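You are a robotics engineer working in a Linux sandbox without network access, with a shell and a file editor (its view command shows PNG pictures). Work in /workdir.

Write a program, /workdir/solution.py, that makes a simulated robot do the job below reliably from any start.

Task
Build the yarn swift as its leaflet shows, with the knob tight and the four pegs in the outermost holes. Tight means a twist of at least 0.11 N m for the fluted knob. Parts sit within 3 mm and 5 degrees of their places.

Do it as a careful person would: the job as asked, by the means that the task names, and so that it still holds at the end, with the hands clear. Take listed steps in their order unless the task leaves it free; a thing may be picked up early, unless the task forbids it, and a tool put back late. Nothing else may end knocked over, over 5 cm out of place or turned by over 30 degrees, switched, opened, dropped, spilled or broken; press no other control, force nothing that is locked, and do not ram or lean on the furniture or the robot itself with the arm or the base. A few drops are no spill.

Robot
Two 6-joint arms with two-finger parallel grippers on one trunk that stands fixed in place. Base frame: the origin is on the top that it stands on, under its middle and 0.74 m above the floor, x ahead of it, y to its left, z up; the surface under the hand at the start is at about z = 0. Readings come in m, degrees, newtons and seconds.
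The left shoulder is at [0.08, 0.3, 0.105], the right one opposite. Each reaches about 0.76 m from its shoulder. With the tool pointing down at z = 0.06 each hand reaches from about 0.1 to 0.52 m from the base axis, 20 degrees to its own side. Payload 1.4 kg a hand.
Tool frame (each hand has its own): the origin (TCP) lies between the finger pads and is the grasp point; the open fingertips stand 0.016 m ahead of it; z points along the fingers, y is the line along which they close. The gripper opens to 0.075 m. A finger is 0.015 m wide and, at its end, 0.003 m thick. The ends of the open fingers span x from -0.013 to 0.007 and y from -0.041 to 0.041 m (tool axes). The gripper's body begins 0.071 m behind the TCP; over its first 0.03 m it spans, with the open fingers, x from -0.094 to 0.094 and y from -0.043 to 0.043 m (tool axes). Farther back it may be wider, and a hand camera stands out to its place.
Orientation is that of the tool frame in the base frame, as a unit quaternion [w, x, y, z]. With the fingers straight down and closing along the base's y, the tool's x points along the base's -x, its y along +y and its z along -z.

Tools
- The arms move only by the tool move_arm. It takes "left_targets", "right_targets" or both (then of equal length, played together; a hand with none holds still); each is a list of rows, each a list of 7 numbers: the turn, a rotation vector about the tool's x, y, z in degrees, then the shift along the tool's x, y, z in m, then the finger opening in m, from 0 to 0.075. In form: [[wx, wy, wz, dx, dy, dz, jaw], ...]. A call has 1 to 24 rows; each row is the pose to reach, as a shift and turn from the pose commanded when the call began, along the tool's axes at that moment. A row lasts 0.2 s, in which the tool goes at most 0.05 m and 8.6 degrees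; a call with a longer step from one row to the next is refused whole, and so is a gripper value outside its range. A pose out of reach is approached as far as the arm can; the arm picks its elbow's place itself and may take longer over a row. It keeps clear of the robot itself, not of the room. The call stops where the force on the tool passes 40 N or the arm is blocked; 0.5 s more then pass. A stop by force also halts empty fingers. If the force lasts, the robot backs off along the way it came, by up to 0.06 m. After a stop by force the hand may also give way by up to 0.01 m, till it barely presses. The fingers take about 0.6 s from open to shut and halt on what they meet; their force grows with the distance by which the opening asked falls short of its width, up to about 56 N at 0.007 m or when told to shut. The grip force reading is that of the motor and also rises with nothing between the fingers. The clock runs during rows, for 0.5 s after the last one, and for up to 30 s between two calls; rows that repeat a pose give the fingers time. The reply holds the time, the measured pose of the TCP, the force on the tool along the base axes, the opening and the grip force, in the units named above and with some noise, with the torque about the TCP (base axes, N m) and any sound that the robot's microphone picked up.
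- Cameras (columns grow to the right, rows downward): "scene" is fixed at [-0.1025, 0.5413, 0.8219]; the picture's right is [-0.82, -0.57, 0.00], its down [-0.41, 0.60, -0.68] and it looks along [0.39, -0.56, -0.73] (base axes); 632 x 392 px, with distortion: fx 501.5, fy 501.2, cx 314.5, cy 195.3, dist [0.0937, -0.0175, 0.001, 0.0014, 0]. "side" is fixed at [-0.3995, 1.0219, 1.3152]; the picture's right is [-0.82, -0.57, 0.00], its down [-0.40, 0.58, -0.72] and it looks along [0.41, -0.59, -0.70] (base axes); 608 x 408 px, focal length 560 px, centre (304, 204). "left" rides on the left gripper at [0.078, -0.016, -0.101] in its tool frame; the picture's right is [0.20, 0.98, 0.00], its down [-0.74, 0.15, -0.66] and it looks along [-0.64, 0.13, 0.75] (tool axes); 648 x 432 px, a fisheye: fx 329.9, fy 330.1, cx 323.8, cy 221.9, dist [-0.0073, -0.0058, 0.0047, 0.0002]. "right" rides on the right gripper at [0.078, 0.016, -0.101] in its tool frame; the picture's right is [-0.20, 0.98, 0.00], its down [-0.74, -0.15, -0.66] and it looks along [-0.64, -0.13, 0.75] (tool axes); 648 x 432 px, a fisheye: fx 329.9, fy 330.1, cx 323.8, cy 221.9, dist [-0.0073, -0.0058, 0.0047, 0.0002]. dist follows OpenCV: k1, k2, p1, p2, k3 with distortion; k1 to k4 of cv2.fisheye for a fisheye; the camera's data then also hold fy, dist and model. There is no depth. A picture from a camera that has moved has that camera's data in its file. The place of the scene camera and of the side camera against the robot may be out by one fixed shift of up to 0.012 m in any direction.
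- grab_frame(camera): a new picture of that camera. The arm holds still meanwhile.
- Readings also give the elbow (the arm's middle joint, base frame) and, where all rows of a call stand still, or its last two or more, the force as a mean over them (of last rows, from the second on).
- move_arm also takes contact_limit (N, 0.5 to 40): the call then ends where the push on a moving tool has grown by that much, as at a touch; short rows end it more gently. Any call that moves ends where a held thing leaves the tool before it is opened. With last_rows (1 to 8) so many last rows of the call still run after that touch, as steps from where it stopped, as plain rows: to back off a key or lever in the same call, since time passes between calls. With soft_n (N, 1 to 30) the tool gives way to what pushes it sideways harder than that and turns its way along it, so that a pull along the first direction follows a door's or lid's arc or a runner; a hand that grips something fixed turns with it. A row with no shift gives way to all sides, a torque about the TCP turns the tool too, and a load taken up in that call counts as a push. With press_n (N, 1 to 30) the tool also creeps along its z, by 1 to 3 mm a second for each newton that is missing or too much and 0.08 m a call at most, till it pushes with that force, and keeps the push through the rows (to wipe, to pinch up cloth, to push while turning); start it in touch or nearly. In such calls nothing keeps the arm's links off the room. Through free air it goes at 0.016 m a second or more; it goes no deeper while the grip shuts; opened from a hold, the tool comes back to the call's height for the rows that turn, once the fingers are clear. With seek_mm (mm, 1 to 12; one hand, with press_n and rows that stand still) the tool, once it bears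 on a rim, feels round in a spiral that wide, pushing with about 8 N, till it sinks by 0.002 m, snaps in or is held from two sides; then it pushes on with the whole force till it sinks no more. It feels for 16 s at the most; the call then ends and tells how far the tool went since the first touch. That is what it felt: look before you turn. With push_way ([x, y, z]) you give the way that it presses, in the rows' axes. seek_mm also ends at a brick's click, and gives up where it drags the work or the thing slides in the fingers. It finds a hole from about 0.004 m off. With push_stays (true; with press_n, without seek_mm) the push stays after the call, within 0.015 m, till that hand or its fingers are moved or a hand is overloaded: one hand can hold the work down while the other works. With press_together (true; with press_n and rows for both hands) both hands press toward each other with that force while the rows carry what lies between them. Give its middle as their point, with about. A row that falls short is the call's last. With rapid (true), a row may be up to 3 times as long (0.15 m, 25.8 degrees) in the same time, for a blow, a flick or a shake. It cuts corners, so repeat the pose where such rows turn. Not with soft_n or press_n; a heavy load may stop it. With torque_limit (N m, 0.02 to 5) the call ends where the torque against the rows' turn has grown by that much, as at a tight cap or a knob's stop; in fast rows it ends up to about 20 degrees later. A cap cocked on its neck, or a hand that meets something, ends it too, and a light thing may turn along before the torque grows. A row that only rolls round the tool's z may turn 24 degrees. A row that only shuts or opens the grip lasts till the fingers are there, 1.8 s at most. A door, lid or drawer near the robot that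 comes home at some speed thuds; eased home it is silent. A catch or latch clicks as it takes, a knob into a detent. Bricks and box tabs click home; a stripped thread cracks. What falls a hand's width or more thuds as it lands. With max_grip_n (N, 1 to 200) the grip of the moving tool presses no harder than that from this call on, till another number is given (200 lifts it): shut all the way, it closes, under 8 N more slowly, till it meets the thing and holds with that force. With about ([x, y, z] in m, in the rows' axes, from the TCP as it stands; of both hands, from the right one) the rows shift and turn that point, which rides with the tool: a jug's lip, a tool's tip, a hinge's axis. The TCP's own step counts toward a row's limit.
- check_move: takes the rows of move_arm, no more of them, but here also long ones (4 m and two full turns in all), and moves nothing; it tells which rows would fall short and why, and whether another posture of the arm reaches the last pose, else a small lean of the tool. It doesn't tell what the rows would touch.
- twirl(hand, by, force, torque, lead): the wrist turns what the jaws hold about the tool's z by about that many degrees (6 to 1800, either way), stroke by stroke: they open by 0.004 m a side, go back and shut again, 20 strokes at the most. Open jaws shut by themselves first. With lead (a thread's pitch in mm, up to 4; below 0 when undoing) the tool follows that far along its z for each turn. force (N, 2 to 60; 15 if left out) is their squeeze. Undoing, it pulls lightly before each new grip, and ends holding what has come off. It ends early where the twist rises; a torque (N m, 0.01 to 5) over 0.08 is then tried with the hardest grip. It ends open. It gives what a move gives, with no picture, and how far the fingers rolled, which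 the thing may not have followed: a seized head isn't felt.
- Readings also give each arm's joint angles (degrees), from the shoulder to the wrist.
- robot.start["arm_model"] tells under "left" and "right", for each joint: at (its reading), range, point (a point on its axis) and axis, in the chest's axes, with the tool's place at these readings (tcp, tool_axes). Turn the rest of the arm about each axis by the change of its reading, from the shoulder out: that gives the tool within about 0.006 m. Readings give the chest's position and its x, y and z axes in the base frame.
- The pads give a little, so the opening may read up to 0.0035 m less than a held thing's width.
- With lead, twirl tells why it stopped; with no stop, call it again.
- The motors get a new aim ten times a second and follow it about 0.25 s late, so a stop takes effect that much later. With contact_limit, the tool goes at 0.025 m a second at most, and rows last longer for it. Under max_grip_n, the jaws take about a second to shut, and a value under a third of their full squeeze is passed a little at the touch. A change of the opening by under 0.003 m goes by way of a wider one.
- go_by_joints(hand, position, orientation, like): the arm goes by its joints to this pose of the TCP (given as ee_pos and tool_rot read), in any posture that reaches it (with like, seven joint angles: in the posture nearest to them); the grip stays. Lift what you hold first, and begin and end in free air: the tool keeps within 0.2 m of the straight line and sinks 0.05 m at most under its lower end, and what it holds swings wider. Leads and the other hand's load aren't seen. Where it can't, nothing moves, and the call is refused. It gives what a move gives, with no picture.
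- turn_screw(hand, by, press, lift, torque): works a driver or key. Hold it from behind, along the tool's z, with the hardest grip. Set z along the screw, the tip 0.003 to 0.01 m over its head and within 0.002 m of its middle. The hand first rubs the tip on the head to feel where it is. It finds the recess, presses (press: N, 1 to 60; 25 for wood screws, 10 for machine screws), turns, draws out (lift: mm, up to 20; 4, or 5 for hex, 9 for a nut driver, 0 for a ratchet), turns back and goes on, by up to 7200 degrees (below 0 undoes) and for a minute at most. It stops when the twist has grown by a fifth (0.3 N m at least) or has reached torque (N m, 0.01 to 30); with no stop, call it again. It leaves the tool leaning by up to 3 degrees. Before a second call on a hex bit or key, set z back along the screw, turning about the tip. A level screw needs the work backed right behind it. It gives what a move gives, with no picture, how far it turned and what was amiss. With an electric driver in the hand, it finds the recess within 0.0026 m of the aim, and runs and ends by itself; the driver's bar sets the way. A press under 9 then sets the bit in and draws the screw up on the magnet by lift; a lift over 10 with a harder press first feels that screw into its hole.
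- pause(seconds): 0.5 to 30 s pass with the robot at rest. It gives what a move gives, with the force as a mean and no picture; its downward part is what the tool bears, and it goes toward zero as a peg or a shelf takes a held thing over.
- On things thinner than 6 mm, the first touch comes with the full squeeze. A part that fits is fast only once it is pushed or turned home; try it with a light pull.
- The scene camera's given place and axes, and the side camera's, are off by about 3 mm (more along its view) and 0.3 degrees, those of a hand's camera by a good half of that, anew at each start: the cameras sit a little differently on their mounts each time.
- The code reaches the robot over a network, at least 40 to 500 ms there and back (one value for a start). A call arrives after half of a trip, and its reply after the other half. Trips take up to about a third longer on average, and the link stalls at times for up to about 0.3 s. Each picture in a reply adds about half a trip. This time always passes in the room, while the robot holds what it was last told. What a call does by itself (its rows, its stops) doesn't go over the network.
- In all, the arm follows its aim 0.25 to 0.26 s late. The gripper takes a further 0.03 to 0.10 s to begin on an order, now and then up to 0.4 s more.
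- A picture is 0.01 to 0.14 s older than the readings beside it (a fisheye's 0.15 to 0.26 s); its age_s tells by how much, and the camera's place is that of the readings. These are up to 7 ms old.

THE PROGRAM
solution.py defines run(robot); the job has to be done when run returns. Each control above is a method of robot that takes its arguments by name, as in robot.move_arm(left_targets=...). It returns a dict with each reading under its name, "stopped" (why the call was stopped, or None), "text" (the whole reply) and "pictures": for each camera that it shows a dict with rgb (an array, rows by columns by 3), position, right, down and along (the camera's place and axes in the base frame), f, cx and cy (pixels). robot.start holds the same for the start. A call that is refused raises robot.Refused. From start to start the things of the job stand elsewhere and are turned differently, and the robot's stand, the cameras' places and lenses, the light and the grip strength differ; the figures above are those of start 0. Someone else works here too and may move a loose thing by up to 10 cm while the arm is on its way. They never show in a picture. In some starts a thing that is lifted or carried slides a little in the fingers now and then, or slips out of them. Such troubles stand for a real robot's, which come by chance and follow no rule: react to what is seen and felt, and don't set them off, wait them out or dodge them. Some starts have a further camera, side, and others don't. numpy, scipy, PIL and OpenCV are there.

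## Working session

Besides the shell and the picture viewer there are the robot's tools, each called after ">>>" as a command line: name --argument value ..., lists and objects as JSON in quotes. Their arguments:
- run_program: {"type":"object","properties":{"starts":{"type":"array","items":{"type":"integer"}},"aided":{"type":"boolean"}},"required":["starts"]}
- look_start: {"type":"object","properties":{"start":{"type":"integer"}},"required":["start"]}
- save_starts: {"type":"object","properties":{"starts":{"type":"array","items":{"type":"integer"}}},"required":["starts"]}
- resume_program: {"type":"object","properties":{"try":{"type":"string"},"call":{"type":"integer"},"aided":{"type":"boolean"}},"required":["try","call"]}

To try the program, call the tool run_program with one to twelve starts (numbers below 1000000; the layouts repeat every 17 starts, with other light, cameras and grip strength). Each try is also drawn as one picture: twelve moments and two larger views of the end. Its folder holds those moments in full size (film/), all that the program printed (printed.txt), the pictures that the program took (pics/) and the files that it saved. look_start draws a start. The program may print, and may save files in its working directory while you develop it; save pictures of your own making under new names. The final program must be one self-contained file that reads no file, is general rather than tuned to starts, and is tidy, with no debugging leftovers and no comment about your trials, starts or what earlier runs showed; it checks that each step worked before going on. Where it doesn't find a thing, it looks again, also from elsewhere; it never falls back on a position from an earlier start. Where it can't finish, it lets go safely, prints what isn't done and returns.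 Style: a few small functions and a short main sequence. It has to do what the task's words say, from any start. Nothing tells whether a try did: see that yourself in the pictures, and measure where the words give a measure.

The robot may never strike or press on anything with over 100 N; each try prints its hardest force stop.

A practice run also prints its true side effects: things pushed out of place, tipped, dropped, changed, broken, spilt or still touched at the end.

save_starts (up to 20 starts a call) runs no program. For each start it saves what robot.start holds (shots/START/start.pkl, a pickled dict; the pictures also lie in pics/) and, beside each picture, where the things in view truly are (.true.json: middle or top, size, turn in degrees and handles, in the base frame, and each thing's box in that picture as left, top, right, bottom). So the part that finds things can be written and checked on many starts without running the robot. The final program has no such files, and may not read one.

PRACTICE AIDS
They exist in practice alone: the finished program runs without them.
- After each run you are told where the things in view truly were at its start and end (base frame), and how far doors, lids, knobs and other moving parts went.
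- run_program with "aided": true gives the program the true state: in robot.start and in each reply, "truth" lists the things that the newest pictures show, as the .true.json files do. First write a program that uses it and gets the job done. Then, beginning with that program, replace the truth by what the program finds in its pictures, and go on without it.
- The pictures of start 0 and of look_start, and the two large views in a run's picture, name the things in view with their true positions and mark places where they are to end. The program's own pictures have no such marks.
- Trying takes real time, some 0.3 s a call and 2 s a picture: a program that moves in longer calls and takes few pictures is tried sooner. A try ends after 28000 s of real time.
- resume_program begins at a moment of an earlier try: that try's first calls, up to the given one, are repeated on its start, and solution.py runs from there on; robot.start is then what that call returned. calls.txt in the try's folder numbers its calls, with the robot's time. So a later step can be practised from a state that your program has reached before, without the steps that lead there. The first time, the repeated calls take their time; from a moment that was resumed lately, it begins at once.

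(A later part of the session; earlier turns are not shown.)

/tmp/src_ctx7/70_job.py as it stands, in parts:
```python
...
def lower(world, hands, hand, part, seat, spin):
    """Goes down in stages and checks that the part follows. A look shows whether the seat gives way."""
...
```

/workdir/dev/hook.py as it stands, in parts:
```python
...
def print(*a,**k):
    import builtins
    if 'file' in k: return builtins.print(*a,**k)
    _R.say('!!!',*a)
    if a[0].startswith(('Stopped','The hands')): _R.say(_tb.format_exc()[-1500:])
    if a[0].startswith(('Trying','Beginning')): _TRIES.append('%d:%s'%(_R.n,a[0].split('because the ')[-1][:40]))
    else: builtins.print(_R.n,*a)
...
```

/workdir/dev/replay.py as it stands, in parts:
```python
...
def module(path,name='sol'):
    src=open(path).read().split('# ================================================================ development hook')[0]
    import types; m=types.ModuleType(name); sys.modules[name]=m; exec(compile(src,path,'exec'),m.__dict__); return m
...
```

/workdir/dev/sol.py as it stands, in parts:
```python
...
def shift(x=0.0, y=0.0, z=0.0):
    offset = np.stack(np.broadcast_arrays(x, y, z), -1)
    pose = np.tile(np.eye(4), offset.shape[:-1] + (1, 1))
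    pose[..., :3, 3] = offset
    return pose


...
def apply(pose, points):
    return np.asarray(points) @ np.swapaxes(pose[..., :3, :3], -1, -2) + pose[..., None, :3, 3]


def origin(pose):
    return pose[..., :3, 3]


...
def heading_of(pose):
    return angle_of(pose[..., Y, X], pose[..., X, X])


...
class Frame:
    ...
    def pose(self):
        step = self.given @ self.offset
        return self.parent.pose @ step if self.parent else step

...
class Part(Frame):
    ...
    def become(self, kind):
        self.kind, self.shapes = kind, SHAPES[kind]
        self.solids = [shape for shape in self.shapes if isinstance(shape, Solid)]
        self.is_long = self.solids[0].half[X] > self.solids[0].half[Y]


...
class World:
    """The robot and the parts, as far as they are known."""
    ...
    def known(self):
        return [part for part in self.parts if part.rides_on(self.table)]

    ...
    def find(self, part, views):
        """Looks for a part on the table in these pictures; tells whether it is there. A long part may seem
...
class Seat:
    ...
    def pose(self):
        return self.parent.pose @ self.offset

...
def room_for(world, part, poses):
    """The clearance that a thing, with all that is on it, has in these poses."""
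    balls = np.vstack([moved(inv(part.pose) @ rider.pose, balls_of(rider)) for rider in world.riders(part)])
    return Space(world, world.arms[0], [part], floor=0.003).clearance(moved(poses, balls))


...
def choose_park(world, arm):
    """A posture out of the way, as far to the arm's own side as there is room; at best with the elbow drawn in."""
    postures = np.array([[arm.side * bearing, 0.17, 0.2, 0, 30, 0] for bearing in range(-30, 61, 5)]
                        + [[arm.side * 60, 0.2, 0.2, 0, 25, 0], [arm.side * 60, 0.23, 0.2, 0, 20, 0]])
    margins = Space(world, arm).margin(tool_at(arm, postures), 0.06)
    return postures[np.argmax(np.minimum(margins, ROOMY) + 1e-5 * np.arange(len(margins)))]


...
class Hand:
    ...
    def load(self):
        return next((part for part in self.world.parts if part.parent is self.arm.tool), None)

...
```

```bash
cd /workdir/dev; grep -n "def find" -B22 -A32 src/40_search.py | sed -n 1,140p; grep -n "def room_for" -A22 src/*.py; cat t_side3.py; cat /tmp/lean.txt; cat build.py; head -c 300 /tmp/side_state.py
```

```text
181-
182-    def return_to_now(self):
183-        for arm in self.arms:
184-            arm.take(arm.latest)
185-
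186-    def map_room(self, views):
187-        self.room = Room(views, self.known(), origin(self.foot.pose))
188-        self.return_to_now()
189-
190-    def try_place(self, part, pose, views):
191-        """Fits a part to the pictures, beginning at this pose; gives the share of its outline seen.
192-        A bar that leans on something or stands on its narrow side fits more easily, so its share counts less."""
193-        stands, counts = is_on_its_side(pose), np.zeros(2)
194-        leans = origin(pose)[Z] > 0.002 and not stands
195-        deviation = self.STANDING if stands else self.LEANING if leans else self.LYING
196-        part.reset(self.table, pose, deviation + spread(rz=20 * (part is self.knob)))
197-        ranges = np.array([norm(origin(view.recall()) - origin(pose)) for view in views])
198-        for k in np.argsort(ranges):
199-            traces = digest(self.belief, views[k], self.riders(part), self.known())
200-            counts += (ranges.min() / ranges[k]) ** 2 * support(of_part(traces, part))
201-        return counts[0] / (counts[1] + 5 + 40 * leans) - 0.1 * leans - 0.08 * stands
202-
203:    def find(self, part, views):
204-        """Looks for a part on the table in these pictures; tells whether it is there. A long part may seem
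205-        to fit with its holes one place off, so its best fits are also tried shifted along."""
206-        def try_all(poses):
207-            for pose in poses:
208-                if max(rivals, key=itemgetter(0))[0] < 0.85:
209-                    self.belief.restore(without)
210-                    rivals.append((self.try_place(part, pose, views), part.pose, self.belief.save()))
211-            return max(rivals, key=itemgetter(0))
212-
213-        last_place = laid_flat(part.pose)
214-        rivals = [(0.55, last_place, self.belief.save())]
215-        part.reset(None, last_place, spread())
216-        without = self.belief.save()
217-        places = likely_places(part, heading_of(last_place), views, self.known())
218-        best = try_all(places + [last_place])
219-        if best[0] < 0.7 and part in (self.lower, self.upper) and self.room and len(views) > 1:
220-            self.belief.restore(without)
221-            best = try_all(list(leaning_places(part, places[:3], views, self.known())))
222-            if best is rivals[0] and len(views) > 2:
223-                best = try_all([place @ turn(Z, yaw) @ ON_ITS_SIDE for place in places[:2] for yaw in (0, 180)])
224-        for score, pose, _ in sorted(rivals, key=itemgetter(0), reverse=True)[:3]:
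225-            if part.is_long and score >= max(best[0] - 0.15, rivals[0][0]):
226-                best = try_all(pose @ shift(np.array([0.04, -0.04, 0.08, -0.08, 0.02, -0.02, 0.12, -0.12])))
227-        self.belief.restore(best[2])
228-        self.return_to_now()
229-        return best is not rivals[0]
230-
231-    def second_guess(self, part, view, steps, deviation, margin=0.15):
232-        """If a part fits a picture badly, moves it by the step, in its parent's axes, that fits clearly better."""
233-        view.recall()
234-        saved, best, in_view = self.belief.save(), (-1,), 0
235-        for k, step in enumerate([np.eye(4), *steps]):
src/50_plan.py:418:def room_for(world, part, poses):
src/50_plan.py-419-    """The clearance that a thing, with all that is on it, has in these poses."""
src/50_plan.py-420-    balls = np.vstack([moved(inv(part.pose) @ rider.pose, balls_of(rider)) for rider in world.riders(part)])
src/50_plan.py-421-    return Space(world, world.arms[0], [part], floor=0.003).clearance(moved(poses, balls))
src/50_plan.py-422-
src/50_plan.py-423-
src/50_plan.py-424-def plan_drag(world, part, end):
src/50_plan.py-425-    """The margin, arm, handling and grip for sliding a part, or the foot with the arms on it, to a pose.
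src/50_plan.py-426-    After a setback some chance makes for another grip."""
src/50_plan.py-427-    handling = SLIDING.get(part.kind, TIGHT_KNOB if world.knob.rides_on(part) else BOLT_END)
src/50_plan.py-428-    way = slides(part.pose, end[None])
src/50_plan.py-429-    tools = np.vstack([shift(z=handling.lift) @ way[[0, -1]], way])[:, None] @ handling.turns[:, None] @ handling.grips
src/50_plan.py-430-    margins = np.array([Space(world, arm, [part], floor=0.003).margin(tools, handling.opening).min(0)
src/50_plan.py-431-                        for arm in world.arms])
src/50_plan.py-432-    chance = 0.004 * min(world.setbacks, 2) * np.random.default_rng(world.setbacks).random(margins.shape)
src/50_plan.py-433-    score = np.minimum(margins, ROOMY) - (margins < 0) - handling.dislike + chance
src/50_plan.py-434-    a, t, g = best = np.unravel_index(np.argmax(score), margins.shape)
src/50_plan.py-435-    margin = min(margins[best], room_for(world, part, way[2:]).min())
src/50_plan.py-436-    return margin, world.arms[a], handling, handling.turns[t] @ handling.grips[g]
src/50_plan.py-437-
src/50_plan.py-438-
src/50_plan.py-439-def plan_tipping(world, bar):
src/50_plan.py-440-    """The arm and its poses, in the axes of a bar that stands on its narrow side: above the bar, at the grip,
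from replay import *
import json,time
m=module('sol.py'); run='/workdir/runs/048_start2018'
st=pickle.load(open('/workdir/shots/2018/start.pkl','rb')); W=m.World(st); arms={a.name:a for a in W.arms}; tone={}
fs=sorted(f for f in glob.glob(run+'/pics/*.png') if not os.path.basename(f).startswith('000'))
def view(f,jaw):
    pic=json.load(open(f[:-3]+'json')); pic['rgb']=np.array(Image.open(f).convert('RGB')); a=arms['left' if 'left' in f else 'right']
    a.note(m.camera_pose(pic)@m.inv(a.mount)); v=m.View(a,pic,jaw,tone.get(a.name)); tone[a.name]=v.table; return v
V=[view(f,0.0) for f in fs[:12]]
for p in W.parts[:7]: print(p.kind,W.find(p,V),m.origin(p.pose))
W.tell_arms_apart(V); W.map_room(V)
W.foot.reset(W.table,m.shift(0.285,0.021)@m.turn(2,m.heading_of(W.foot.pose)),m.spread(2,2,0.2,0.1,0.1,3)); W.spacer.reset(W.foot,m.shift(z=0.026),m.spread(0.3,0.3,0.3))
W.lower.reset(None,W.lower.pose,m.spread())

import base64,zlib
F=[f for f in fs if 101<=int(os.path.basename(f)[:3])<=107]
W.lower.reset(W.table,m.shift(0.4066,0.3053)@m.turn(2,-20),m.spread(3,3,0.2,0.1,0.1,1))
for f in F: m.digest(W.belief,view(f,0.06),W.known(),W.known())
W.lower.reset(None,m.shift(0.38,0.27)@m.turn(2,-40),m.spread())
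open('/tmp/side_state.py','w').write('\n_STATE=%r\n'%base64.b64encode(zlib.compress(pickle.dumps((W,[])))))
W,V,F=pickle.load(open('/tmp/side.pkl','rb'))
for p in W.parts: p.become(p.kind)
for a in W.arms: a.park=m.choose_park(W,a)
t=time.time(); print(W.find(W.lower,V[:3]),W.lower.pose,time.time()-t)
arm,way=m.plan_tipping(W,W.lower); print(arm.name); T=W.lower.pose@way
for t in T: print(m.origin(t),m.posture_of(arm,t),arm.readings_at(t))
print(m.Space(W,arm,[W.lower]).margin(T,0.032))
import glob,sys
src=''.join(open(f).read() for f in sorted(glob.glob('/workdir/dev/src/*.py')))
open('/workdir/dev/sol.py','w').write(src)
if len(sys.argv)>1:
    extra=''.join(open(f if f[0]=='/' else '/workdir/dev/'+f).read() for f in sys.argv[1:] if f!='clean')
    open('/workdir/solution.py','w').write(src+extra)
print(len(src.split('\n')),'lines')

_STATE=b'eJzsvXd4VdXW9h16kSKIiICAIJjQBJEemDRpoYYuvQRCCC0UpfcSCE0iXem99xaYNBHYAWkCgiIoCEgHKSrit2GNe+yzb87meJ7P97ne97p2/uCYH3uvNecY9xhzcNaacwxO/NlXbyYIePYTk6hH18jYmCSNukZFtoudHBs0JHZAbGBM0jZhkR3D2seGB8QkreD8p+fv2ke17hzWI7Z5bKD7r5NUfvab/m14kvDkMUk6dOwd1iU2JmOXXp279SnYsm3XqLCCnXtF9uzYOiqqdZ/YmFQto8Ladu
```

```bash
cd /workdir/dev; cat src/60_motion.py; sed -n 85,130p /workdir/runs/048_start2018/calls.txt | cut -c1-150
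```

```text
# ---------------------------------------------------------------- moving an arm

SLIDES = sorted(((depth, pitch) for depth in (0, 0.003, 0.006, 0.01, -0.004) for pitch in range(-16, 17, 4)),
                key=lambda slide: np.hypot(1000 * slide[0], slide[1]))
BOB = shift(z=np.array([0.003, 0.003, 0, 0]))


class Hand:
    """Moves one arm. Goals are true poses of the tool; the commands make up for its errors and its lag."""

    def __init__(self, robot, world, arm):
        self.robot, self.world, self.arm, self.partner = robot, world, arm, None
        self.command, self.bias = arm.joints, np.zeros(6)
        self.jaw = self.width = 0.075
        self.view, self.traces, self.parked = None, [], False

    @property
    def pose(self):
        return self.arm.tool.pose

    @property
    def load(self):
        return next((part for part in self.world.parts if part.parent is self.arm.tool), None)

    def send(self, joints, **options):
        """One call with a row for each set of joint angles. Gives the reason if it ended early."""
        steps = inv(link_poses(self.command)[-1]) @ link_poses(joints)[-1]
        rows = [[*np.roll(to_twist(step), 3).tolist(), self.jaw] for step in steps]
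        reply = self.robot.move_arm(**{self.arm.name + "_targets": rows}, **options)
        self.arm.note(self.arm.read_tool(reply))
        self.width, self.parked = reply[self.arm.name + "_gripper_width"], False
        stopped = reply["stopped"] or next((key for key in reply if "out of reach" in key), "")
        self.command = self.arm.joints if stopped else joints[-1]
        if stopped and "would meet the robot's body" in reply["text"]:
            self.arm.barred.append(self.arm.joints)
        return stopped

    def aims(self, tools):
        joints = self.arm.readings_at(tools) + self.bias
        if np.isnan(joints).any():
            raise Trouble(f"a pose is out of the {self.arm.name} arm's reach")
        return np.clip(joints, JOINT_LOW - 1, JOINT_HIGH + 1)

    def follow(self, tools, pace=1.0, **options):
        """Goes through poses that lie close together. Gives the reason if it ended early."""
        joints = np.vstack([self.command, self.aims(tools)])
        poses = link_poses(joints)[-1]
        steps = np.array([to_twist(step) for step in inv(poses[:-1]) @ poses[1:]])
        effort = np.maximum(norm(steps[:, :3], axis=1) / 0.035, norm(steps[:, 3:], axis=1) / 7) / pace
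        gone = np.r_[0, np.cumsum(effort + 1e-9)]
        stops = np.r_[np.linspace(0, gone[-1], int(gone[-1]) + 2)[1:], gone[-1], gone[-1]]
        rows = np.stack([np.interp(stops, gone, angles) for angles in joints.T], 1)
        for call in np.array_split(rows, (len(rows) + 23) // 24):
            if stopped := self.send(call, **options):
                return stopped

    def pass_by(self, postures, pace=1.0):
        corners = np.vstack([posture_of(self.arm, self.pose), postures])
        if stopped := self.follow(tool_at(self.arm, between(corners, 20)), pace):
            raise Trouble(f"the {self.arm.name} arm was stopped ({stopped})")

    def glide(self, goal, pace=0.4):
        self.pass_by(posture_of(self.arm, goal), pace)

    def settle(self, goal, tolerance, tip=(0, 0, 0)):
        """Goes straight to a pose and works off the lag till the tip, a point that rides with the tool, is there.
        Small bobs free the joints of their friction."""
        self.glide(goal)
        for k in range(6):
            if norm((apply(self.pose, [tip]) - apply(goal, [tip])) * [1, 1, 0.5]) < tolerance:
                break
            lag = np.clip(self.arm.readings_at(goal) - self.arm.joints, -1.5, 1.5) * (k > 0)
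            self.bias = np.clip(self.bias + lag - 0.6 * np.clip(lag, -0.3, 0.3), -3, 3)
            if stopped := self.send(self.aims(BOB @ goal)):
                raise Trouble(f"the {self.arm.name} arm was stopped ({stopped})")

    def rise(self, height):
        """Goes straight up by this much, or as far as the arm reaches."""
        tools = shift(z=np.linspace(0, height, 20)) @ self.pose
        joints = self.arm.readings_at(tools)
        reached = np.cumprod(((joints > JOINT_LOW - 1) & (joints < JOINT_HIGH + 1)).all(1)) > 0
        if reached.any():
            self.follow(tools[reached], 0.4)

    def has_room_at(self, tool):
        load = self.load and moved(tool @ self.load.offset, balls_of(self.load))
        return Space(self.world, self.arm, [self.load]).margin(tool[None], self.width, load)[0] > 0.01

    def pass_to(self, goal, jaw=None):
        """Goes to a pose by a free path."""
        part = self.load
        if part is None:
            self.jaw, self.bias = self.jaw if jaw is None else jaw, np.zeros(6)
        path = plan_path(Space(self.world, self.arm, [part]), self.pose, goal, self.width if part else self.jaw,
                         part and moved(part.offset, balls_of(part)))
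        if path is None:
            raise Trouble(f"the {self.arm.name} arm finds no free path")
        corners, margin = path
        self.pass_by(corners, (0.6 if part else 1) * margin / ROOMY)

    def park(self):
        if not self.parked:
            self.arm.park = choose_park(self.world, self.arm)
            self.pass_to(tool_at(self.arm, self.arm.park))
            self.parked = True

    def travel(self, goal, jaw=None):
        """Goes to a pose, after the other hand has made way."""
        self.partner.park()
        self.pass_to(goal, jaw)

    def set_jaw(self, jaw):
        self.jaw = jaw
        self.send(np.tile(self.command, (3, 1)))

    def snap(self):
        picture = self.robot.grab_frame(camera=self.arm.name)["pictures"][self.arm.name]
        self.view = View(self.arm, picture, self.width, self.view and self.view.table)
        return self.view

    def look(self, most_pitch=16):
        """Takes in a new picture. The part in the hand may have slid; a peg is light and does so only on the way.
        A slide of a peg or of the glossy spacer takes stronger proof."""
        world, before, view = self.world, self.view, self.snap()
        if part := self.load:
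            part.jostle(spread(0.05, 0.03, 0.05, 0.05, 0.15, 0.05))
            if part.kind != "peg" or norm(origin(view.read_tool - before.read_tool)) > 0.02:
                slides = [shift(*-depth * self.pose[Z, :3]) @ turn(Y, pitch)
                          for depth, pitch in SLIDES if abs(pitch) <= most_pitch]
                world.second_guess(part, view, slides, spread(1.5, 0.3, 1.5, 0.7, 2, 0.7),
                                   {"peg": 0.3, "spacer": 0.5}.get(part.kind, 0.15))
        self.traces = digest(world.belief, view, world.known(), world.known())

    def saw(self, part, least=0.45):
        """Whether the last picture showed the part where it is thought to be, as far as it was in view."""
        traces = of_part(self.traces, part)
        return support(traces)[1] < 10 or share(traces) >= least


# ---------------------------------------------------------------- looking for the parts

HOME = np.array([0, 0.17, 0.21, 0, 20, 0])
SURVEY = np.array([[-5, 0.17, 0.21, -15, 20, 0], [-30, 0.17, 0.168, 15, 3, 0], [-55, 0.17, 0.21, 15, 20, 0],
                   [-80, 0.17, 0.168, -15, 3, 0], [0, 0.17, 0.168, 15, 3, 0], [0, 0.17, 0.21, 45, 20, 0]])


def mirrored(arm, postures):
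    return postures * [arm.side, 1, 1, arm.side, 1, arm.side]


def survey(world, hands):
    """Draws both hands up and in, looks over the table with each, and finds the parts and the walls."""
    for hand in hands.values():
        bearing, distance = posture_of(hand.arm, hand.pose)[:2]
        hand.jaw = 0.0
        hand.pass_by([[bearing, distance - 0.04, 0.19, 0, 20, 0], HOME + [bearing, 0, 0, 0, 0, 0], HOME])
    views = []
    for hand in hands.values():
        for posture in mirrored(hand.arm, SURVEY):
            hand.pass_by(posture)
            views.append(hand.snap())
        hand.pass_by(HOME)
    missing = [part for part in world.parts[:7] if not world.find(part, views)]
    for part in missing:
        world.map_room(views)
        search(hand, part, views, origin(world.foot.pose))
    world.tell_arms_apart(views)
    world.map_room(views)


def viewpoints(hand, place):
    """Poses to look from: at a place from several sides, then all around. A hand that carries something
    begins with steps up and aside."""
    if hand.load:
        yield from filter(hand.has_room_at, shift(*ring(0.06, 6, 0.06)[[0, 3, 1, 4, 2, 5]].T) @ hand.pose)
    back, height, tilt = np.array([[0.1, 0.17, 12], [0, 0.13, 0], [0.05, 0.1, 0], [0.2, 0.17, 20]]).T
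    for heading in posture_of(hand.arm, shift(*place))[0] + np.array([0, 75, -75, 35, -35]):
        tools = shift(*place[:2]) @ turn(Z, heading) @ shift(-back, 0, height) @ turn(Y, -tilt) @ DOWN
        yield from islice(filter(hand.has_room_at, tools), 1)
    yield from filter(hand.has_room_at, tool_at(hand.arm, [[b, 0.25, 0.2, 0, 20, 0] for b in (0, -35, 35, -70, 70)]))


def search(hand, part, views, place):
    """Takes further pictures till the part is found."""
    both = sorted([hand, hand.partner], key=lambda each: norm(origin(each.arm.stand) - place))
    for hand in [hand] if hand.load else both:
        for tool in viewpoints(hand, place):
            hand.travel(tool)
            hand.look()
            views.append(hand.view)
            if hand.world.find(part, views):
                return
    raise Trouble(f"the {part.kind} is not to be found")


def expect_play(world, base, tilt=0.1):
    """Allows for what a thing on the table may have moved since the last look. The arms on the bolt may
    have spun, and lie level unless they are pressed."""
    base.loosen(spread(2, 2, 0, 0, 0, 1))
    for bar, height, spin in ((world.lower, STACK["lower arm"], 2), (world.upper, 0, 1)):
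        if base is world.foot and bar.rides_on(base):
            level = shift(z=height) @ turn(Z, heading_of(bar.offset))
            bar.reset(bar.parent, level, spread(0.2, 0.2, 0.1, tilt, tilt, spin))


def catch_up(hand, base):
    """If the last picture does not show a thing on the table as it was, finds out where it is now."""
    world, riders = hand.world, [trace for trace in hand.traces if trace.part.rides_on(base)]
    lost = share(riders) < 0.75 and not hand.saw(base, 0.75 if "arm" in base.kind else 0.45)
    lost = lost and not world.find(base, [hand.view])
    cross = base is world.foot and world.lower.rides_on(base)
    if lost:
        search(hand, base, [hand.view], origin(base.pose))
    if cross and not (hand.saw(world.lower) and hand.saw(world.upper)):
        spins = turn(Z, sorted(range(-180, 180, 6), key=abs))
        world.second_guess(world.lower, hand.view, spins, spread(0.3, 0.3, 0.1, 0.5, 0.5, 3))
    if lost:
        raise Trouble(f"the {base.kind} had to be looked for")


def check_hold(hand):
    """Feels and sees that the part is still in the hand. Little is seen of the black spacer over the dark foot."""
    if load := hand.load:
        if not (HANDLING[load.kind].fits(hand.width) and hand.saw(load, 0.25 if load.kind == "spacer" else 0.45)):
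            raise Trouble(f"the {load.kind} does not lie well in the hand")


def watch(hand, part):
    """Looks at a part that should lie still, and at the part in the hand. Gives up the step if one is astray."""
    base, before = hand.world.base_of(part), part.pose
    expect_play(hand.world, base)
    hand.look()
    catch_up(hand, base)
    change = to_twist(inv(before) @ part.pose)
    if norm(change[:3]) > 0.02 or abs(change[5]) > 6 and part.kind.endswith("arm"):
        raise Trouble(f"the {part.kind} is not where it was")
    check_hold(hand)
85 190.8 s grab_frame
86 192.7 s move_arm
87 193.0 s grab_frame
88 194.9 s move_arm
89 196.5 s move_arm
90 198.5 s move_arm
91 200.1 s move_arm
92 200.3 s grab_frame
93 204.6 s move_arm
94 206.5 s move_arm
95 208.7 s move_arm
96 208.9 s grab_frame
97 216.4 s move_arm
98 216.7 s grab_frame
99 231.0 s move_arm
100 231.3 s grab_frame
101 250.0 s move_arm
102 250.3 s grab_frame
103 273.2 s move_arm
104 273.5 s grab_frame
105 298.3 s move_arm
106 298.6 s grab_frame
107 330.8 s move_arm
108 331.1 s grab_frame
109 362.8 s move_arm
110 363.1 s grab_frame
111 393.4 s move_arm
112 398.6 s move_arm
113 398.9 s grab_frame
114 432.4 s move_arm
115 432.7 s grab_frame
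116 465.2 s move_arm
117 465.5 s grab_frame
118 498.8 s move_arm
119 499.1 s grab_frame
120 533.4 s move_arm
121 533.7 s grab_frame
122 569.0 s move_arm
123 569.3 s grab_frame
124 604.5 s move_arm
```

```bash
cd /workdir/dev; sed -n 1,110p src/50_plan.py; grep -n "class Space" -A75 src/50_plan.py; sed -n 60,200p hook.py
```

```text
# ---------------------------------------------------------------- free space and paths

FINGER_BALLS = np.array([[0, 1, 9, 6], [-3, 3, -2, 9], [-8, 6, -17, 13], [-8, 10, -38, 16],
                         [-30, 10, -36, 16], [-10, 12, -60, 18], [-42, 12, -58, 18]]) / 1000
HAND_BALLS = np.array([[x, y, -74, 24] for x in (-10, -44, -74) for y in (-22, 22)]
                      + [[-44, 0, -112, 40], [-44, 0, -160, 45], [35, 0, -112, 22]]) / 1000
LINK_BALLS = {1: np.array([[0, 0, z, 42] for z in (80, 140, 200, 264)]) / 1000,
              2: np.array([[x, 0, 60, 45] for x in (60, 120, 180, 245)]) / 1000,
              3: np.array([[40, 0, -20, 45], [66, 0, -74, 45]]) / 1000}
TRUNK = [drum(None, 0.06, 0, 0.045), drum(None, 0.03, 0, 1)]
ARM_BASE = [Solid(None, 0.08, 0.2, 0.034, 0.058, 0.005),
            drum(None, 0.035, 0.04, 0.1), drum(None, 0.066, 0.065, 0.145, 0.04)]
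FEASIBLE, SNUG, ROOMY, AMPLE, ARMS_APART = 0.003, 0.006, 0.02, 0.025, 0.045
METRES_PER_DEGREE = 0.002


def balls_of(part):
    """Balls that fill a part, as rows of centre and radius."""
    if part.kind == "peg":
        return np.array([[0, 0, z, 0.008] for z in np.linspace(0.008, 0.115, 7)])
    _, width, height = part.solids[0].half
    if part.is_long:
        return np.array([[x, y, height, height] for x in np.linspace(-0.21, 0.21, 22) for y in (-0.007, 0.007)])
    return np.array([[x, y, 0.01, 0.01] for radius in np.arange(width - 0.01, 0, -0.03)
                     for x, y, _ in ring(radius, 4 + int(radius / 0.004))])


def moved(poses, balls):
    centres = apply(poses, balls[:, :3])
    return np.concatenate([centres, np.broadcast_to(balls[:, 3:], centres.shape[:-1] + (1,))], -1)


def robot_balls(arm, tools, jaw):
    """The balls of the hand and those of the other links, for these poses of the tool."""
    fingers = FINGER_BALLS + [0, jaw / 2, 0, 0]
    hand = np.vstack([fingers, fingers * [1, -1, 1, 1], HAND_BALLS, [*origin(arm.mount), 0.028]])
    links = link_poses(arm.readings_at(tools) + arm.errors())
    return moved(tools, hand), np.concatenate([moved(arm.base.pose @ links[k], balls)
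                                               for k, balls in LINK_BALLS.items()], -2)


def gaps(these, those):
    """The least distance between two sets of balls."""
    squares = ((these[..., :, None, :3] - those[..., None, :, :3]) ** 2).sum(-1)
    return (np.sqrt(squares) - these[..., :, None, 3] - those[..., None, :, 3]).min((-1, -2))


class Space:
    """What one arm has to keep clear of: all that rises above the floor, but for the skipped parts."""

    def __init__(self, world, arm, skip=(), floor=-1.0):
        self.arm, self.room, self.floor = arm, world.room, floor
        solids = [(shift(), solid) for solid in TRUNK]
        solids += [(laid_flat(each.base.pose), solid) for each in world.arms for solid in ARM_BASE]
        solids += [(part.pose, solid) for part in world.known() for solid in part.solids
                   if not any(part.rides_on(other) for other in skip)]
        self.solids = []
        for pose, solid in solids:
            middle, half = apply(pose, [solid.middle])[0], abs(pose[:3, :3]) @ solid.half
            if middle[Z] + half[Z] > floor:
                self.solids.append((inv(pose), solid, middle - half, middle + half))
        other = next(other for other in world.arms if other is not arm)
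        self.other = np.vstack(robot_balls(other, tool_at(other, other.park), 0.06))

    def clearance(self, balls, apart=0.0):
        """The least distance of each set of balls from all obstacles, up to what is ample. The other arm
        is to be kept this much farther off."""
        flat = balls.reshape(-1, 4)
        centres, radii = flat[:, :3], flat[:, 3]
        nearest = self.room.distance(centres) if self.room else np.ones(len(flat))
        if self.floor < 0:
            nearest = np.minimum(nearest, centres[:, Z])
        reach, height = radii + AMPLE, centres[:, Z] - radii - AMPLE
        for seen, solid, low, high in self.solids:
            near = np.flatnonzero(height < high[Z])
            outside = np.maximum(low[:2] - centres[near, :2], centres[near, :2] - high[:2]).max(1)
            near = near[outside < reach[near]]
            nearest[near] = np.minimum(nearest[near], solid.distance(apply(seen, centres[near])))
        low, high = self.other[:, :3].min(0) - 0.045 - apart, self.other[:, :3].max(0) + 0.045 + apart
        near = np.flatnonzero(((centres > low - reach[:, None]) & (centres < high + reach[:, None])).all(1))
        nearest[near] = np.minimum(nearest[near], gaps(flat[near, None] * [1, 1, 1, 0], self.other) - apart)
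        return np.minimum((nearest - radii).reshape(balls.shape[:-1]).min(-1), AMPLE)

    def margin(self, tools, jaw, load=None):
        """How far these tool poses are from a joint's limit, from a posture that the robot has barred,
        or from touching something. The load is given as balls."""
        joints = self.arm.readings_at(tools)
        spare = np.nan_to_num(np.minimum(joints - JOINT_LOW, JOINT_HIGH - joints).min(-1), nan=-60)
        for barred in self.arm.barred:
            spare = np.fmin(spare, np.maximum(abs(joints - barred).max(-1) - 5, 1))
        margin = (spare - 1) * METRES_PER_DEGREE
        reached = spare > -5
        hand, links = robot_balls(self.arm, tools[reached], jaw)
        free = np.minimum(self.clearance(np.concatenate([hand, links[:, 2:]], 1), ARMS_APART),
                          gaps(hand[:, -1:], links[:, :3]))
        if load is not None:
            load = np.broadcast_to(load, tools.shape[:-2] + load.shape[-2:])[reached]
            free = np.min([free, self.clearance(load), gaps(load, links[:, :4])], 0)
        margin[reached] = np.minimum(margin[reached], free)
        return margin


def posture_of(arm, tool):
    """Bearing, distance and height of the tool from the shoulder, and its heading, tilt and lean."""
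    x, y, _ = origin(tool) - origin(arm.stand)
    heading, pitch, lean = Rotation.from_matrix((tool @ DOWN)[:3, :3]).as_euler("ZYX", degrees=True)
    bearing = angle_of(y, x)
    return np.array([bearing, np.hypot(x, y), origin(tool)[Z], wrap(heading - bearing), -pitch, lean])
50:class Space:
51-    """What one arm has to keep clear of: all that rises above the floor, but for the skipped parts."""
52-
53-    def __init__(self, world, arm, skip=(), floor=-1.0):
54-        self.arm, self.room, self.floor = arm, world.room, floor
55-        solids = [(shift(), solid) for solid in TRUNK]
56-        solids += [(laid_flat(each.base.pose), solid) for each in world.arms for solid in ARM_BASE]
57-        solids += [(part.pose, solid) for part in world.known() for solid in part.solids
58-                   if not any(part.rides_on(other) for other in skip)]
59-        self.solids = []
60-        for pose, solid in solids:
61-            middle, half = apply(pose, [solid.middle])[0], abs(pose[:3, :3]) @ solid.half
62-            if middle[Z] + half[Z] > floor:
63-                self.solids.append((inv(pose), solid, middle - half, middle + half))
64-        other = next(other for other in world.arms if other is not arm)
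65-        self.other = np.vstack(robot_balls(other, tool_at(other, other.park), 0.06))
66-
67-    def clearance(self, balls, apart=0.0):
68-        """The least distance of each set of balls from all obstacles, up to what is ample. The other arm
69-        is to be kept this much farther off."""
70-        flat = balls.reshape(-1, 4)
71-        centres, radii = flat[:, :3], flat[:, 3]
72-        nearest = self.room.distance(centres) if self.room else np.ones(len(flat))
73-        if self.floor < 0:
74-            nearest = np.minimum(nearest, centres[:, Z])
75-        reach, height = radii + AMPLE, centres[:, Z] - radii - AMPLE
76-        for seen, solid, low, high in self.solids:
77-            near = np.flatnonzero(height < high[Z])
78-            outside = np.maximum(low[:2] - centres[near, :2], centres[near, :2] - high[:2]).max(1)
79-            near = near[outside < reach[near]]
80-            nearest[near] = np.minimum(nearest[near], solid.distance(apply(seen, centres[near])))
81-        low, high = self.other[:, :3].min(0) - 0.045 - apart, self.other[:, :3].max(0) + 0.045 + apart
82-        near = np.flatnonzero(((centres > low - reach[:, None]) & (centres < high + reach[:, None])).all(1))
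83-        nearest[near] = np.minimum(nearest[near], gaps(flat[near, None] * [1, 1, 1, 0], self.other) - apart)
84-        return np.minimum((nearest - radii).reshape(balls.shape[:-1]).min(-1), AMPLE)
85-
86-    def margin(self, tools, jaw, load=None):
87-        """How far these tool poses are from a joint's limit, from a posture that the robot has barred,
88-        or from touching something. The load is given as balls."""
89-        joints = self.arm.readings_at(tools)
90-        spare = np.nan_to_num(np.minimum(joints - JOINT_LOW, JOINT_HIGH - joints).min(-1), nan=-60)
91-        for barred in self.arm.barred:
92-            spare = np.fmin(spare, np.maximum(abs(joints - barred).max(-1) - 5, 1))
93-        margin = (spare - 1) * METRES_PER_DEGREE
94-        reached = spare > -5
95-        hand, links = robot_balls(self.arm, tools[reached], jaw)
96-        free = np.minimum(self.clearance(np.concatenate([hand, links[:, 2:]], 1), ARMS_APART),
97-                          gaps(hand[:, -1:], links[:, :3]))
98-        if load is not None:
99-            load = np.broadcast_to(load, tools.shape[:-2] + load.shape[-2:])[reached]
100-            free = np.min([free, self.clearance(load), gaps(load, links[:, :4])], 0)
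101-        margin[reached] = np.minimum(margin[reached], free)
102-        return margin
103-
104-
105-def posture_of(arm, tool):
106-    """Bearing, distance and height of the tool from the shoulder, and its heading, tilt and lean."""
107-    x, y, _ = origin(tool) - origin(arm.stand)
108-    heading, pitch, lean = Rotation.from_matrix((tool @ DOWN)[:3, :3]).as_euler("ZYX", degrees=True)
109-    bearing = angle_of(y, x)
110-    return np.array([bearing, np.hypot(x, y), origin(tool)[Z], wrap(heading - bearing), -pitch, lean])
111-
112-
113-def tool_at(arm, postures):
114-    bearing, distance, height, heading, tilt, lean = np.moveaxis(np.asarray(postures, float), -1, 0)
115-    return (shift(*origin(arm.stand)[:2]) @ turn(Z, bearing) @ shift(distance, 0, height)
116-            @ turn(Z, heading) @ turn(Y, -tilt) @ turn(X, lean) @ DOWN)
117-
118-
119-POSTURE_METRES = np.array([0.006, 1, 1, 0.003, 0.003, 0.003])
120-
121-
122-def between(corners, count):
123-    """Postures along the straight pieces from corner to corner."""
124-    share = np.arange(1, count + 1)[:, None] / count
125-    pieces = corners[..., :-1, None, :] * (1 - share) + corners[..., 1:, None, :] * share
def site_unease(W,site):
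    _U.append(_site_unease(W,site)); return _U[-1]
_try_place,_second_guess=World.try_place,World.second_guess
def _try_place2(W,*a):
    _U.append(_try_place(W,*a)); return _U[-1]
def _second_guess2(W,part,*a):
    before=part.offset; _second_guess(W,part,*a); t=to_twist(inv(before)@part.offset)
    if norm(t)>1e-6: W.debug='GUESS '+_v(t*[1000,1000,1000,1,1,1],1,'%.0f')
World.try_place,World.second_guess=_try_place2,_second_guess2
_turn_knob=turn_knob
def turn_knob(hand,*a):
    world=hand.world; _FOCUS[:]=[world.knob,world.foot,world.lower]; r=_turn_knob(hand,*a); _R.say('  TWIST %.2f knob z %.1f'%(r,1000*origin(world.knob.offset)[2])); return r
def _find2(W,part,views):
    _U[:]=[]; r=_find(W,part,views); _R.say('  FIND',part.kind,r,len(views),_v(_U,1,'%.2f'),_v(origin(part.pose))); return r
Hand.send,Hand.look,pick,put,World.find=_send2,_look2,_pick2,_put2,_find2
def print(*a,**k):
    import builtins
    if 'file' in k: return builtins.print(*a,**k)
    _R.say('!!!',*a)
    if a[0].startswith(('Stopped','The hands')): _R.say(_tb.format_exc()[-1500:])
    if a[0].startswith(('Trying','Beginning')): _TRIES.append('%d:%s'%(_R.n,a[0].split('because the ')[-1][:40]))
    else: builtins.print(_R.n,*a)
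def run(robot):
    global _R
    _R=_Rec(robot); t0=_time.time()
    try: _run(_R)
    except BaseException: print(_tb.format_exc()[-300:])
    st={k:({c:dict(p) for c,p in v.items()} if k=='pictures' else v) for k,v in robot.start.items()}
    _pickle.dump((st,_R.log),open('log.pkl','wb'))
    print('retries %d'%len(_TRIES),*_TRIES[:3],'calls',_R.n,'sim %.0f'%_R.last.get('time_s',0),'real %.0f'%(_time.time()-t0))
```

```bash
cd /workdir/dev; export OMP_NUM_THREADS=1 OPENBLAS_NUM_THREADS=1; cat /tmp/lean.txt; cat > t_side4.py <<'E'
from replay import *
import time
m=module('sol.py')
W,V,F=pickle.load(open('/tmp/side.pkl','rb'))
for p in W.parts: p.become(p.kind)
for a in W.arms: a.park=m.choose_park(W,a)
t=time.time(); print(W.find(W.lower,V[:3]),W.lower.pose,time.time()-t)
bar=W.lower
place=bar.pose@m.inv(m.ON_ITS_SIDE)
for p in W.known(): print(p.kind, m.origin(m.inv(place)@p.pose).round(3), round(float(m.heading_of(m.inv(place)@p.pose))))
for y in np.arange(-4,6)*0.015: print(round(y,3), m.room_for(W,bar,place@m.shift(0,[y,y-0.027])))
E
timeout 200 python t_side4.py; ls /workdir/runs/048_start2018/film | head -20
```

```text
True [[ 0.7369 -0.0001  0.676   0.2041]
 [-0.676   0.      0.7369  0.4184]
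 [-0.0001 -1.     -0.0001  0.0168]
 [ 0.      0.      0.      1.    ]] 21.859989643096924
foot [ 0.329 -0.248  0.001] 44
lower arm [-0.    -0.01   0.017] 0
upper arm [ 0.645 -0.499 -0.   ] 100
block [ 0.315 -0.089 -0.   ] 36
spacer [ 0.329 -0.248  0.026] 44
washer [ 0.545 -0.263  0.   ] 42
knob [ 0.288 -0.421 -0.   ] 69
peg [ 0.261 -0.129  0.009] 36
peg [ 0.297 -0.103  0.009] 36
peg [ 0.333 -0.076  0.009] 36
peg [ 0.369 -0.05   0.009] 36
-0.06 [ 0.018 -0.014]
-0.045 [0.025  0.0068]
-0.03 [0.025  0.0212]
-0.015 [0.025 0.025]
0.0 [0.025 0.025]
0.015 [0.025 0.025]
0.03 [0.025 0.025]
0.045 [0.018 0.025]
0.06 [0.0068 0.025 ]
0.075 [-0.014  0.018]
00_0s.png
01_20s.png
02_46s.png
03_77s.png
04_95s.png
05_148s.png
06_187s.png
07_231s.png
08_298s.png
09_393s.png
10_533s.png
11_605s.png
```

View /workdir/runs/048_start2018/film/11_605s.png

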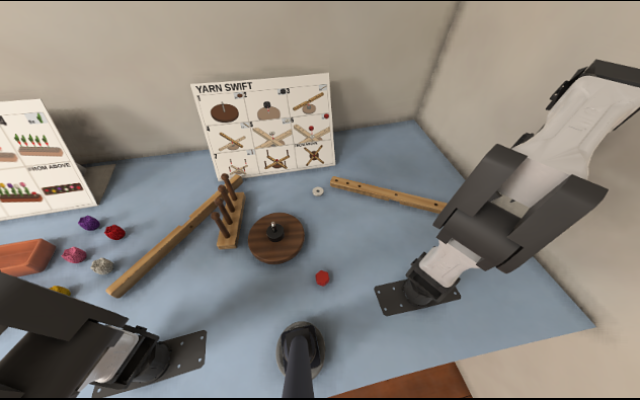

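```bash
cd /workdir/runs/048_start2018; ls; cat printed.txt | head -20; grep -il "lower swift" * 2>/dev/null; cat /workdir/dev/t_side2.py; cat /tmp/lean.txt
```

```text
calls.txt
film
film.png
pics
printed.txt
solution.py
Trying again, because the left arm was stopped (stopped in row 12 (left hand): the held thing left the tool; the commanded pose is now the measured one).
Stopped, because the lower arm is not to be found. Not done: the lower arm, the upper arm, the washer, the knob, the pegs.
from replay import *
import time
m=module('sol.py'); W,V,F=pickle.load(open('/tmp/side.pkl','rb'))
for p in W.parts: p.become(p.kind)
part=W.lower; saved=W.belief.save(); SIDE=m.shift(0,-0.01,m.BAR_WIDTH/2)@m.turn(0,-90)
for sel in ([0],[1],[0,1],[0,1,2],[0,1,2,3],[0,1,2,3,4,5]):
    views=[V[i] for i in sel]; W.belief.restore(saved); places=m.likely_places(part,-40,views,W.known()); out=[]
    for pl in places[:2]:
        for name,pose in (('flat',pl),('s0',pl@SIDE),('s180',pl@m.turn(2,180)@SIDE)):
            W.belief.restore(saved); part.reset(W.table,pose,W.LYING); counts=np.zeros(2)
            ranges=np.array([m.norm(m.origin(v.recall())-m.origin(pose)) for v in views])
            for k in np.argsort(ranges):
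                T=m.digest(W.belief,views[k],[part],W.known()); counts+=(ranges.min()/ranges[k])**2*m.support(m.of_part(T,part))
            c=m.apply(part.pose,[[0,0,0.01]])[0]; out.append('%s %.2f/%d (%d %d %d) n%s'%(name,counts[0]/(counts[1]+5),counts[1],*np.round(1000*(c-[0.383,0.265,0.017])),np.round(part.pose[:3,2],1)))
    print(sel,*out,sep='\n    ')
```

```bash
cd /workdir/dev; export OMP_NUM_THREADS=1 OPENBLAS_NUM_THREADS=1; grep -n "class Handling" -A28 src/50_plan.py; grep -n "^def likely_places" -A40 src/40_search.py; cat > t_side4.py <<'E'
from replay import *
import time
m=module('sol.py')
W,V,F=pickle.load(open('/tmp/side.pkl','rb'))
for p in W.parts: p.become(p.kind)
for a in W.arms: a.park=m.choose_park(W,a)
tp=m.World.try_place
def tp2(W,part,pose,views):
    s=tp(W,part,pose,views); c=m.apply(part.pose,[[0,0,0.01]])[0]
    print('   %.2f'%s,'from',np.round(1000*(m.origin(pose)-[0.383,0.265,0])),'to',np.round(1000*(c-[0.383,0.265,0])),np.round(part.pose[:3,2],1),flush=True); return s
m.World.try_place=tp2
print(m.origin(W.lower.pose),len(V))
t=time.time(); print(W.find(W.lower,V[:3]),W.lower.pose,time.time()-t)
E
timeout 200 python t_side4.py; cat /tmp/lean.txt
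```

```text
219:class Handling:
220-    """How a kind of part is held: the grips on it, best first, and the turns that leave it the same."""
221-
222-    def __init__(self, width, height, opening, lift,
223-                 offsets=(0,), tilts=(10, 20, 0, 30, -10, -20), leans=(0,), step=15):
224-        self.width, self.opening, self.lift = width, opening, lift
225-        i, j, k = np.indices((len(offsets), len(leans), len(tilts))).reshape(3, -1)
226-        self.grips = (shift(np.take(offsets, i), 0, height) @ turn(Y, -np.take(tilts, k))
227-                      @ turn(X, np.take(leans, j)) @ DOWN)
228-        self.dislike = 0.001 * (2 * i + 5 * (j > 0) + k)
229-        self.turns = turn(Z, np.arange(0, 360, step))
230-
231-    def fits(self, width):
232-        return -0.005 < width - self.width < 0.0025
233-
234-
235-BAR = Handling(BAR_WIDTH, 0.018, 0.06, 0.05, (0.032, -0.034, -0.048), (10, 0, 20, -10, 30, -20), step=180)
236-HANDLING = {"lower arm": BAR, "upper arm": BAR,
237-            "foot": Handling(0.01, 0.074, 0.04, 0.04, tilts=(10, 20, 0, 30)),
238-            "spacer": Handling(0.0476, 0.018, 0.074, 0.05),
239-            "washer": Handling(0.0372, 0.0175, 0.064, 0.05),
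240-            "knob": Handling(0.036, 0.02, 0.062, 0.05),
241-            "peg": Handling(0.0208, 0.115, 0.042, 0.035, tilts=(20, 15, 25, 10, 30))}
242-BAR_ANYWHERE = Handling(BAR_WIDTH, 0.018, 0.06, 0.05, (0.06, -0.06, 0.1, -0.1, 0.15, -0.15), step=180)
243-SLIDING = {"lower arm": BAR_ANYWHERE, "upper arm": BAR_ANYWHERE,
244-           "spacer": Handling(0.0476, 0.025, 0.068, 0.035, tilts=(10, -15, 30), leans=(0, 14, -14), step=6),
245-           "washer": Handling(0.0372, 0.0185, 0.058, 0.035, tilts=(10, -15, 30), leans=(0, 6, -6), step=6),
246-           "knob": Handling(0.036, 0.028, 0.056, 0.035, tilts=(10, -15, 30), leans=(0, 20, -20), step=6)}
247-TIPPING = Handling(0.02, 0.031, 0.05, 0.05, (0.04, -0.04, 0.08, -0.08, 0.13, -0.13), step=180)
37:def likely_places(part, heading, views, known, count=8):
38-    """The poses within reach, headed about this way, where the pictures have the part's colour in its shape."""
39-    solid = next(solid for solid in part.solids if solid.colour)
40-    total = np.zeros(GRID.shape[:2] + (3,), np.float32)
41-    for view in views:
42-        layers = np.dstack([likeness(solid.colour, view.tones), likeness("table", view.tones), view.clear])
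43-        laid, distance = from_above(view, layers * unexplained(view, known)[..., None], solid.middle[Z])
44-        total += laid / distance[..., None] ** 3
45-    colour, table, _ = np.moveaxis(total / (total[..., 2:] + 0.5), -1, 0)
46-    yaws, scores = heading + (np.arange(-90, 90, 3) if part.is_long else np.zeros(1)), []
47-    for yaw in yaws:
48-        inside, around = footprint(solid, yaw, 0), footprint(solid, yaw, 0.02)
49-        around -= np.pad(inside, (len(around) - len(inside)) // 2)
50-        scores.append(cv2.filter2D(colour, -1, inside / inside.sum())
51-                      + cv2.filter2D(table - colour, -1, 0.5 * around / around.sum()))
52-    best, places = np.max(scores, 0) * WITHIN_REACH, []
53-    for _ in range(count):
54-        cell = np.unravel_index(np.argmax(best), best.shape)
55-        if best[cell] < 0.55:
56-            break
57-        places.append(shift(*GRID[cell]) @ turn(Z, yaws[np.argmax([score[cell] for score in scores])]))
58-        offsets = apply(inv(places[-1]), GRID_POINTS)
59-        best[(abs(offsets[..., :2]) < np.clip(solid.half[:2] * 0.5, 0.025, None)).all(-1)] = 0
60-    return places
61-
62-
63-def leaning_places(part, flat_places, views, known):
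64-    """Near each of these places, the pose in which a bar that leans on something best covers its colour."""
65-    points = np.array([[x, y, 0.012] for x in np.linspace(-0.25, 0.25, 26) for y in (-0.035, -0.009, 0.009, 0.035)])
66-    inside = part.solids[0].distance(points) < 0
67-    layers = [(2 * likeness("light wood", view.tones) - 1) * unexplained(view, known) for view in views]
68-    cameras, random = [inv(view.recall()) for view in views], np.random.default_rng(0)
69-    for place in flat_places:
70-        best = np.zeros((5, 1))
71-        for size in 0.6 ** np.arange(6):
72-            guesses = best + size * random.normal(size=(5, 2000)) * [[0.06], [0.03], [0.01], [8], [8]]
73-            x, y, z, yaw, pitch = guesses
74-            poses = place @ shift(x, y, abs(z) + 0.22 * abs(np.radians(pitch))) @ turn(Z, yaw) @ turn(Y, pitch)
75-            seen = np.array([sample(layer, view.pixels(apply(camera @ poses, points)))
76-                             for view, camera, layer in zip(views, cameras, layers)])
77-            k = np.argmax(np.where(inside, seen, -np.maximum(seen, 0)).sum((0, 2)))
[0.4055 0.3044 0.    ] 14
   0.32 from [ 9. -1.  0.] to [ 7. 14. 10.] [-0.  0.  1.]
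   0.22 from [-71.  75.   0.] to [-71.  75.  10.] [0. 0. 1.]
   0.21 from [ 93. -73.   0.] to [ 93. -73.  10.] [0. 0. 1.]
   0.27 from [-147.  155.    0.] to [-147.  155.   10.] [0. 0. 1.]
   0.12 from [22. 39.  0.] to [22. 39. 10.] [0. 0. 1.]
   0.11 from [13. -7. 11.] to [15.  4. 16.] [-0.1 -0.1  1. ]
   0.09 from [13. -7. 11.] to [11. -9. 21.] [-0.2 -0.2  1. ]
   0.13 from [13. -7. 11.] to [14. -5. 21.] [0.2 0.2 1. ]
   0.10 from [12. -8. 12.] to [14.  4. 17.] [-0.1 -0.1  1. ]
   0.10 from [12. -8. 12.] to [10. -9. 22.] [-0.2 -0.2  1. ]
   0.12 from [12. -8. 12.] to [ 9. -4. 17.] [0.3 0.3 0.9]
   0.10 from [11. -7. 14.] to [11. -7. 24.] [ 0. -0.  1.]
   0.08 from [11. -7. 14.] to [10. -9. 24.] [-0.2 -0.2  1. ]
   0.17 from [11. -7. 14.] to [ 8. -5. 19.] [0.3 0.3 0.9]
   0.62 from [ 2. -8. 17.] to [ 0.  3. 17.] [ 0.7  0.7 -0. ]
   0.52 from [16.  6. 17.] to [-1.  4. 17.] [-0.7 -0.7 -0. ]
   0.57 from [-78.  68.  17.] to [-68.  65.  17.] [ 0.7  0.7 -0. ]
   0.49 from [-64.  82.  17.] to [-65.  62.  17.] [-0.7 -0.7  0. ]
   0.61 from [ 23. -31.  17.] to [ 24. -19.  17.] [ 0.7  0.7 -0. ]
   0.60 from [-36.  23.  17.] to [-24.  25.  17.] [ 0.7  0.7 -0. ]
   0.60 from [ 52. -58.  17.] to [ 52. -45.  17.] [ 0.7  0.7 -0. ]
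   0.58 from [-66.  50.  17.] to [-65.  62.  17.] [ 0.7  0.7 -0. ]
   0.62 from [  8. -18.  17.] to [ 9. -5. 17.] [ 0.7  0.7 -0. ]
   0.62 from [-21.   9.  17.] to [-9. 11. 17.] [ 0.7  0.7 -0. ]
   0.59 from [ 82. -85.  17.] to [ 81. -72.  17.] [ 0.7  0.7 -0. ]
   0.57 from [-95.  77.  17.] to [-90.  85.  17.] [ 0.7  0.7 -0. ]
   0.59 from [-45.  31.  17.] to [-34.  34.  17.] [ 0.7  0.7 -0. ]
   0.57 from [-104.   84.   17.] to [-92.  87.  17.] [ 0.7  0.7 -0. ]
   0.62 from [-16.   4.  17.] to [-6.  8. 17.] [ 0.7  0.7 -0. ]
   0.52 from [-134.  111.   17.] to [-122.  114.   17.] [ 0.7  0.7 -0. ]
   0.58 from [-60.  44.  17.] to [-57.  55.  17.] [ 0.7  0.7 -0. ]
   0.57 from [-89.  71.  17.] to [-85.  80.  17.] [ 0.7  0.7 -0. ]
   0.62 from [ 14. -23.  17.] to [ 17. -13.  17.] [ 0.7  0.7 -0. ]
   0.68 from [-163.  138.   17.] to [-172.  161.   17.] [ 0.7  0.7 -0. ]
   0.04 from [60. 26.  0.] to [60. 26. 10.] [0. 0. 1.]
   0.05 from [-15.  53.   0.] to [-15.  53.  10.] [0. 0. 1.]
   0.04 from [98. 12.  0.] to [98. 12. 10.] [0. 0. 1.]
   0.08 from [-53.  66.   0.] to [-53.  66.  10.] [0. 0. 1.]
   0.06 from [41. 33.  0.] to [41. 33. 10.] [0. 0. 1.]
   0.05 from [ 4. 46.  0.] to [ 4. 46. 10.] [0. 0. 1.]
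   0.05 from [135.  -1.   0.] to [135.  -1.  10.] [0. 0. 1.]
   0.18 from [-90.  80.   0.] to [-90.  80.  10.] [0. 0. 1.]
True [[ 0.7369 -0.0001  0.676   0.2041]
 [-0.676   0.      0.7369  0.4184]
 [-0.0001 -1.     -0.0001  0.0168]
 [ 0.      0.      0.      1.    ]] 19.47865080833435
[0, 1, 2] False [-21.  68.  73.] 17.1s 0.43(119) 0.42(120) 0.41(40) 0.39(40) 0.35(79) 0.33(67)
[0, 1, 2, 3] True [-0. -1.  0.] 26.9s 0.68(0) 0.68(0) 0.67(0) 0.61(0) 0.49(119) 0.49(119)
[1, 2, 3] True [-0. -1.  0.] 21.7s 0.65(0) 0.65(0) 0.65(0) 0.65(0) 0.65(0) 0.65(1)
[2, 3, 4] True [ 0. -0.  0.] 20.0s 0.66(0) 0.66(0) 0.66(1) 0.66(1) 0.66(1) 0.66(0)
[0, 1, 2, 3, 4, 5] True [-1. -1.  0.] 36.6s 0.71(0) 0.71(0) 0.71(0) 0.71(0) 0.70(0) 0.70(0)
```

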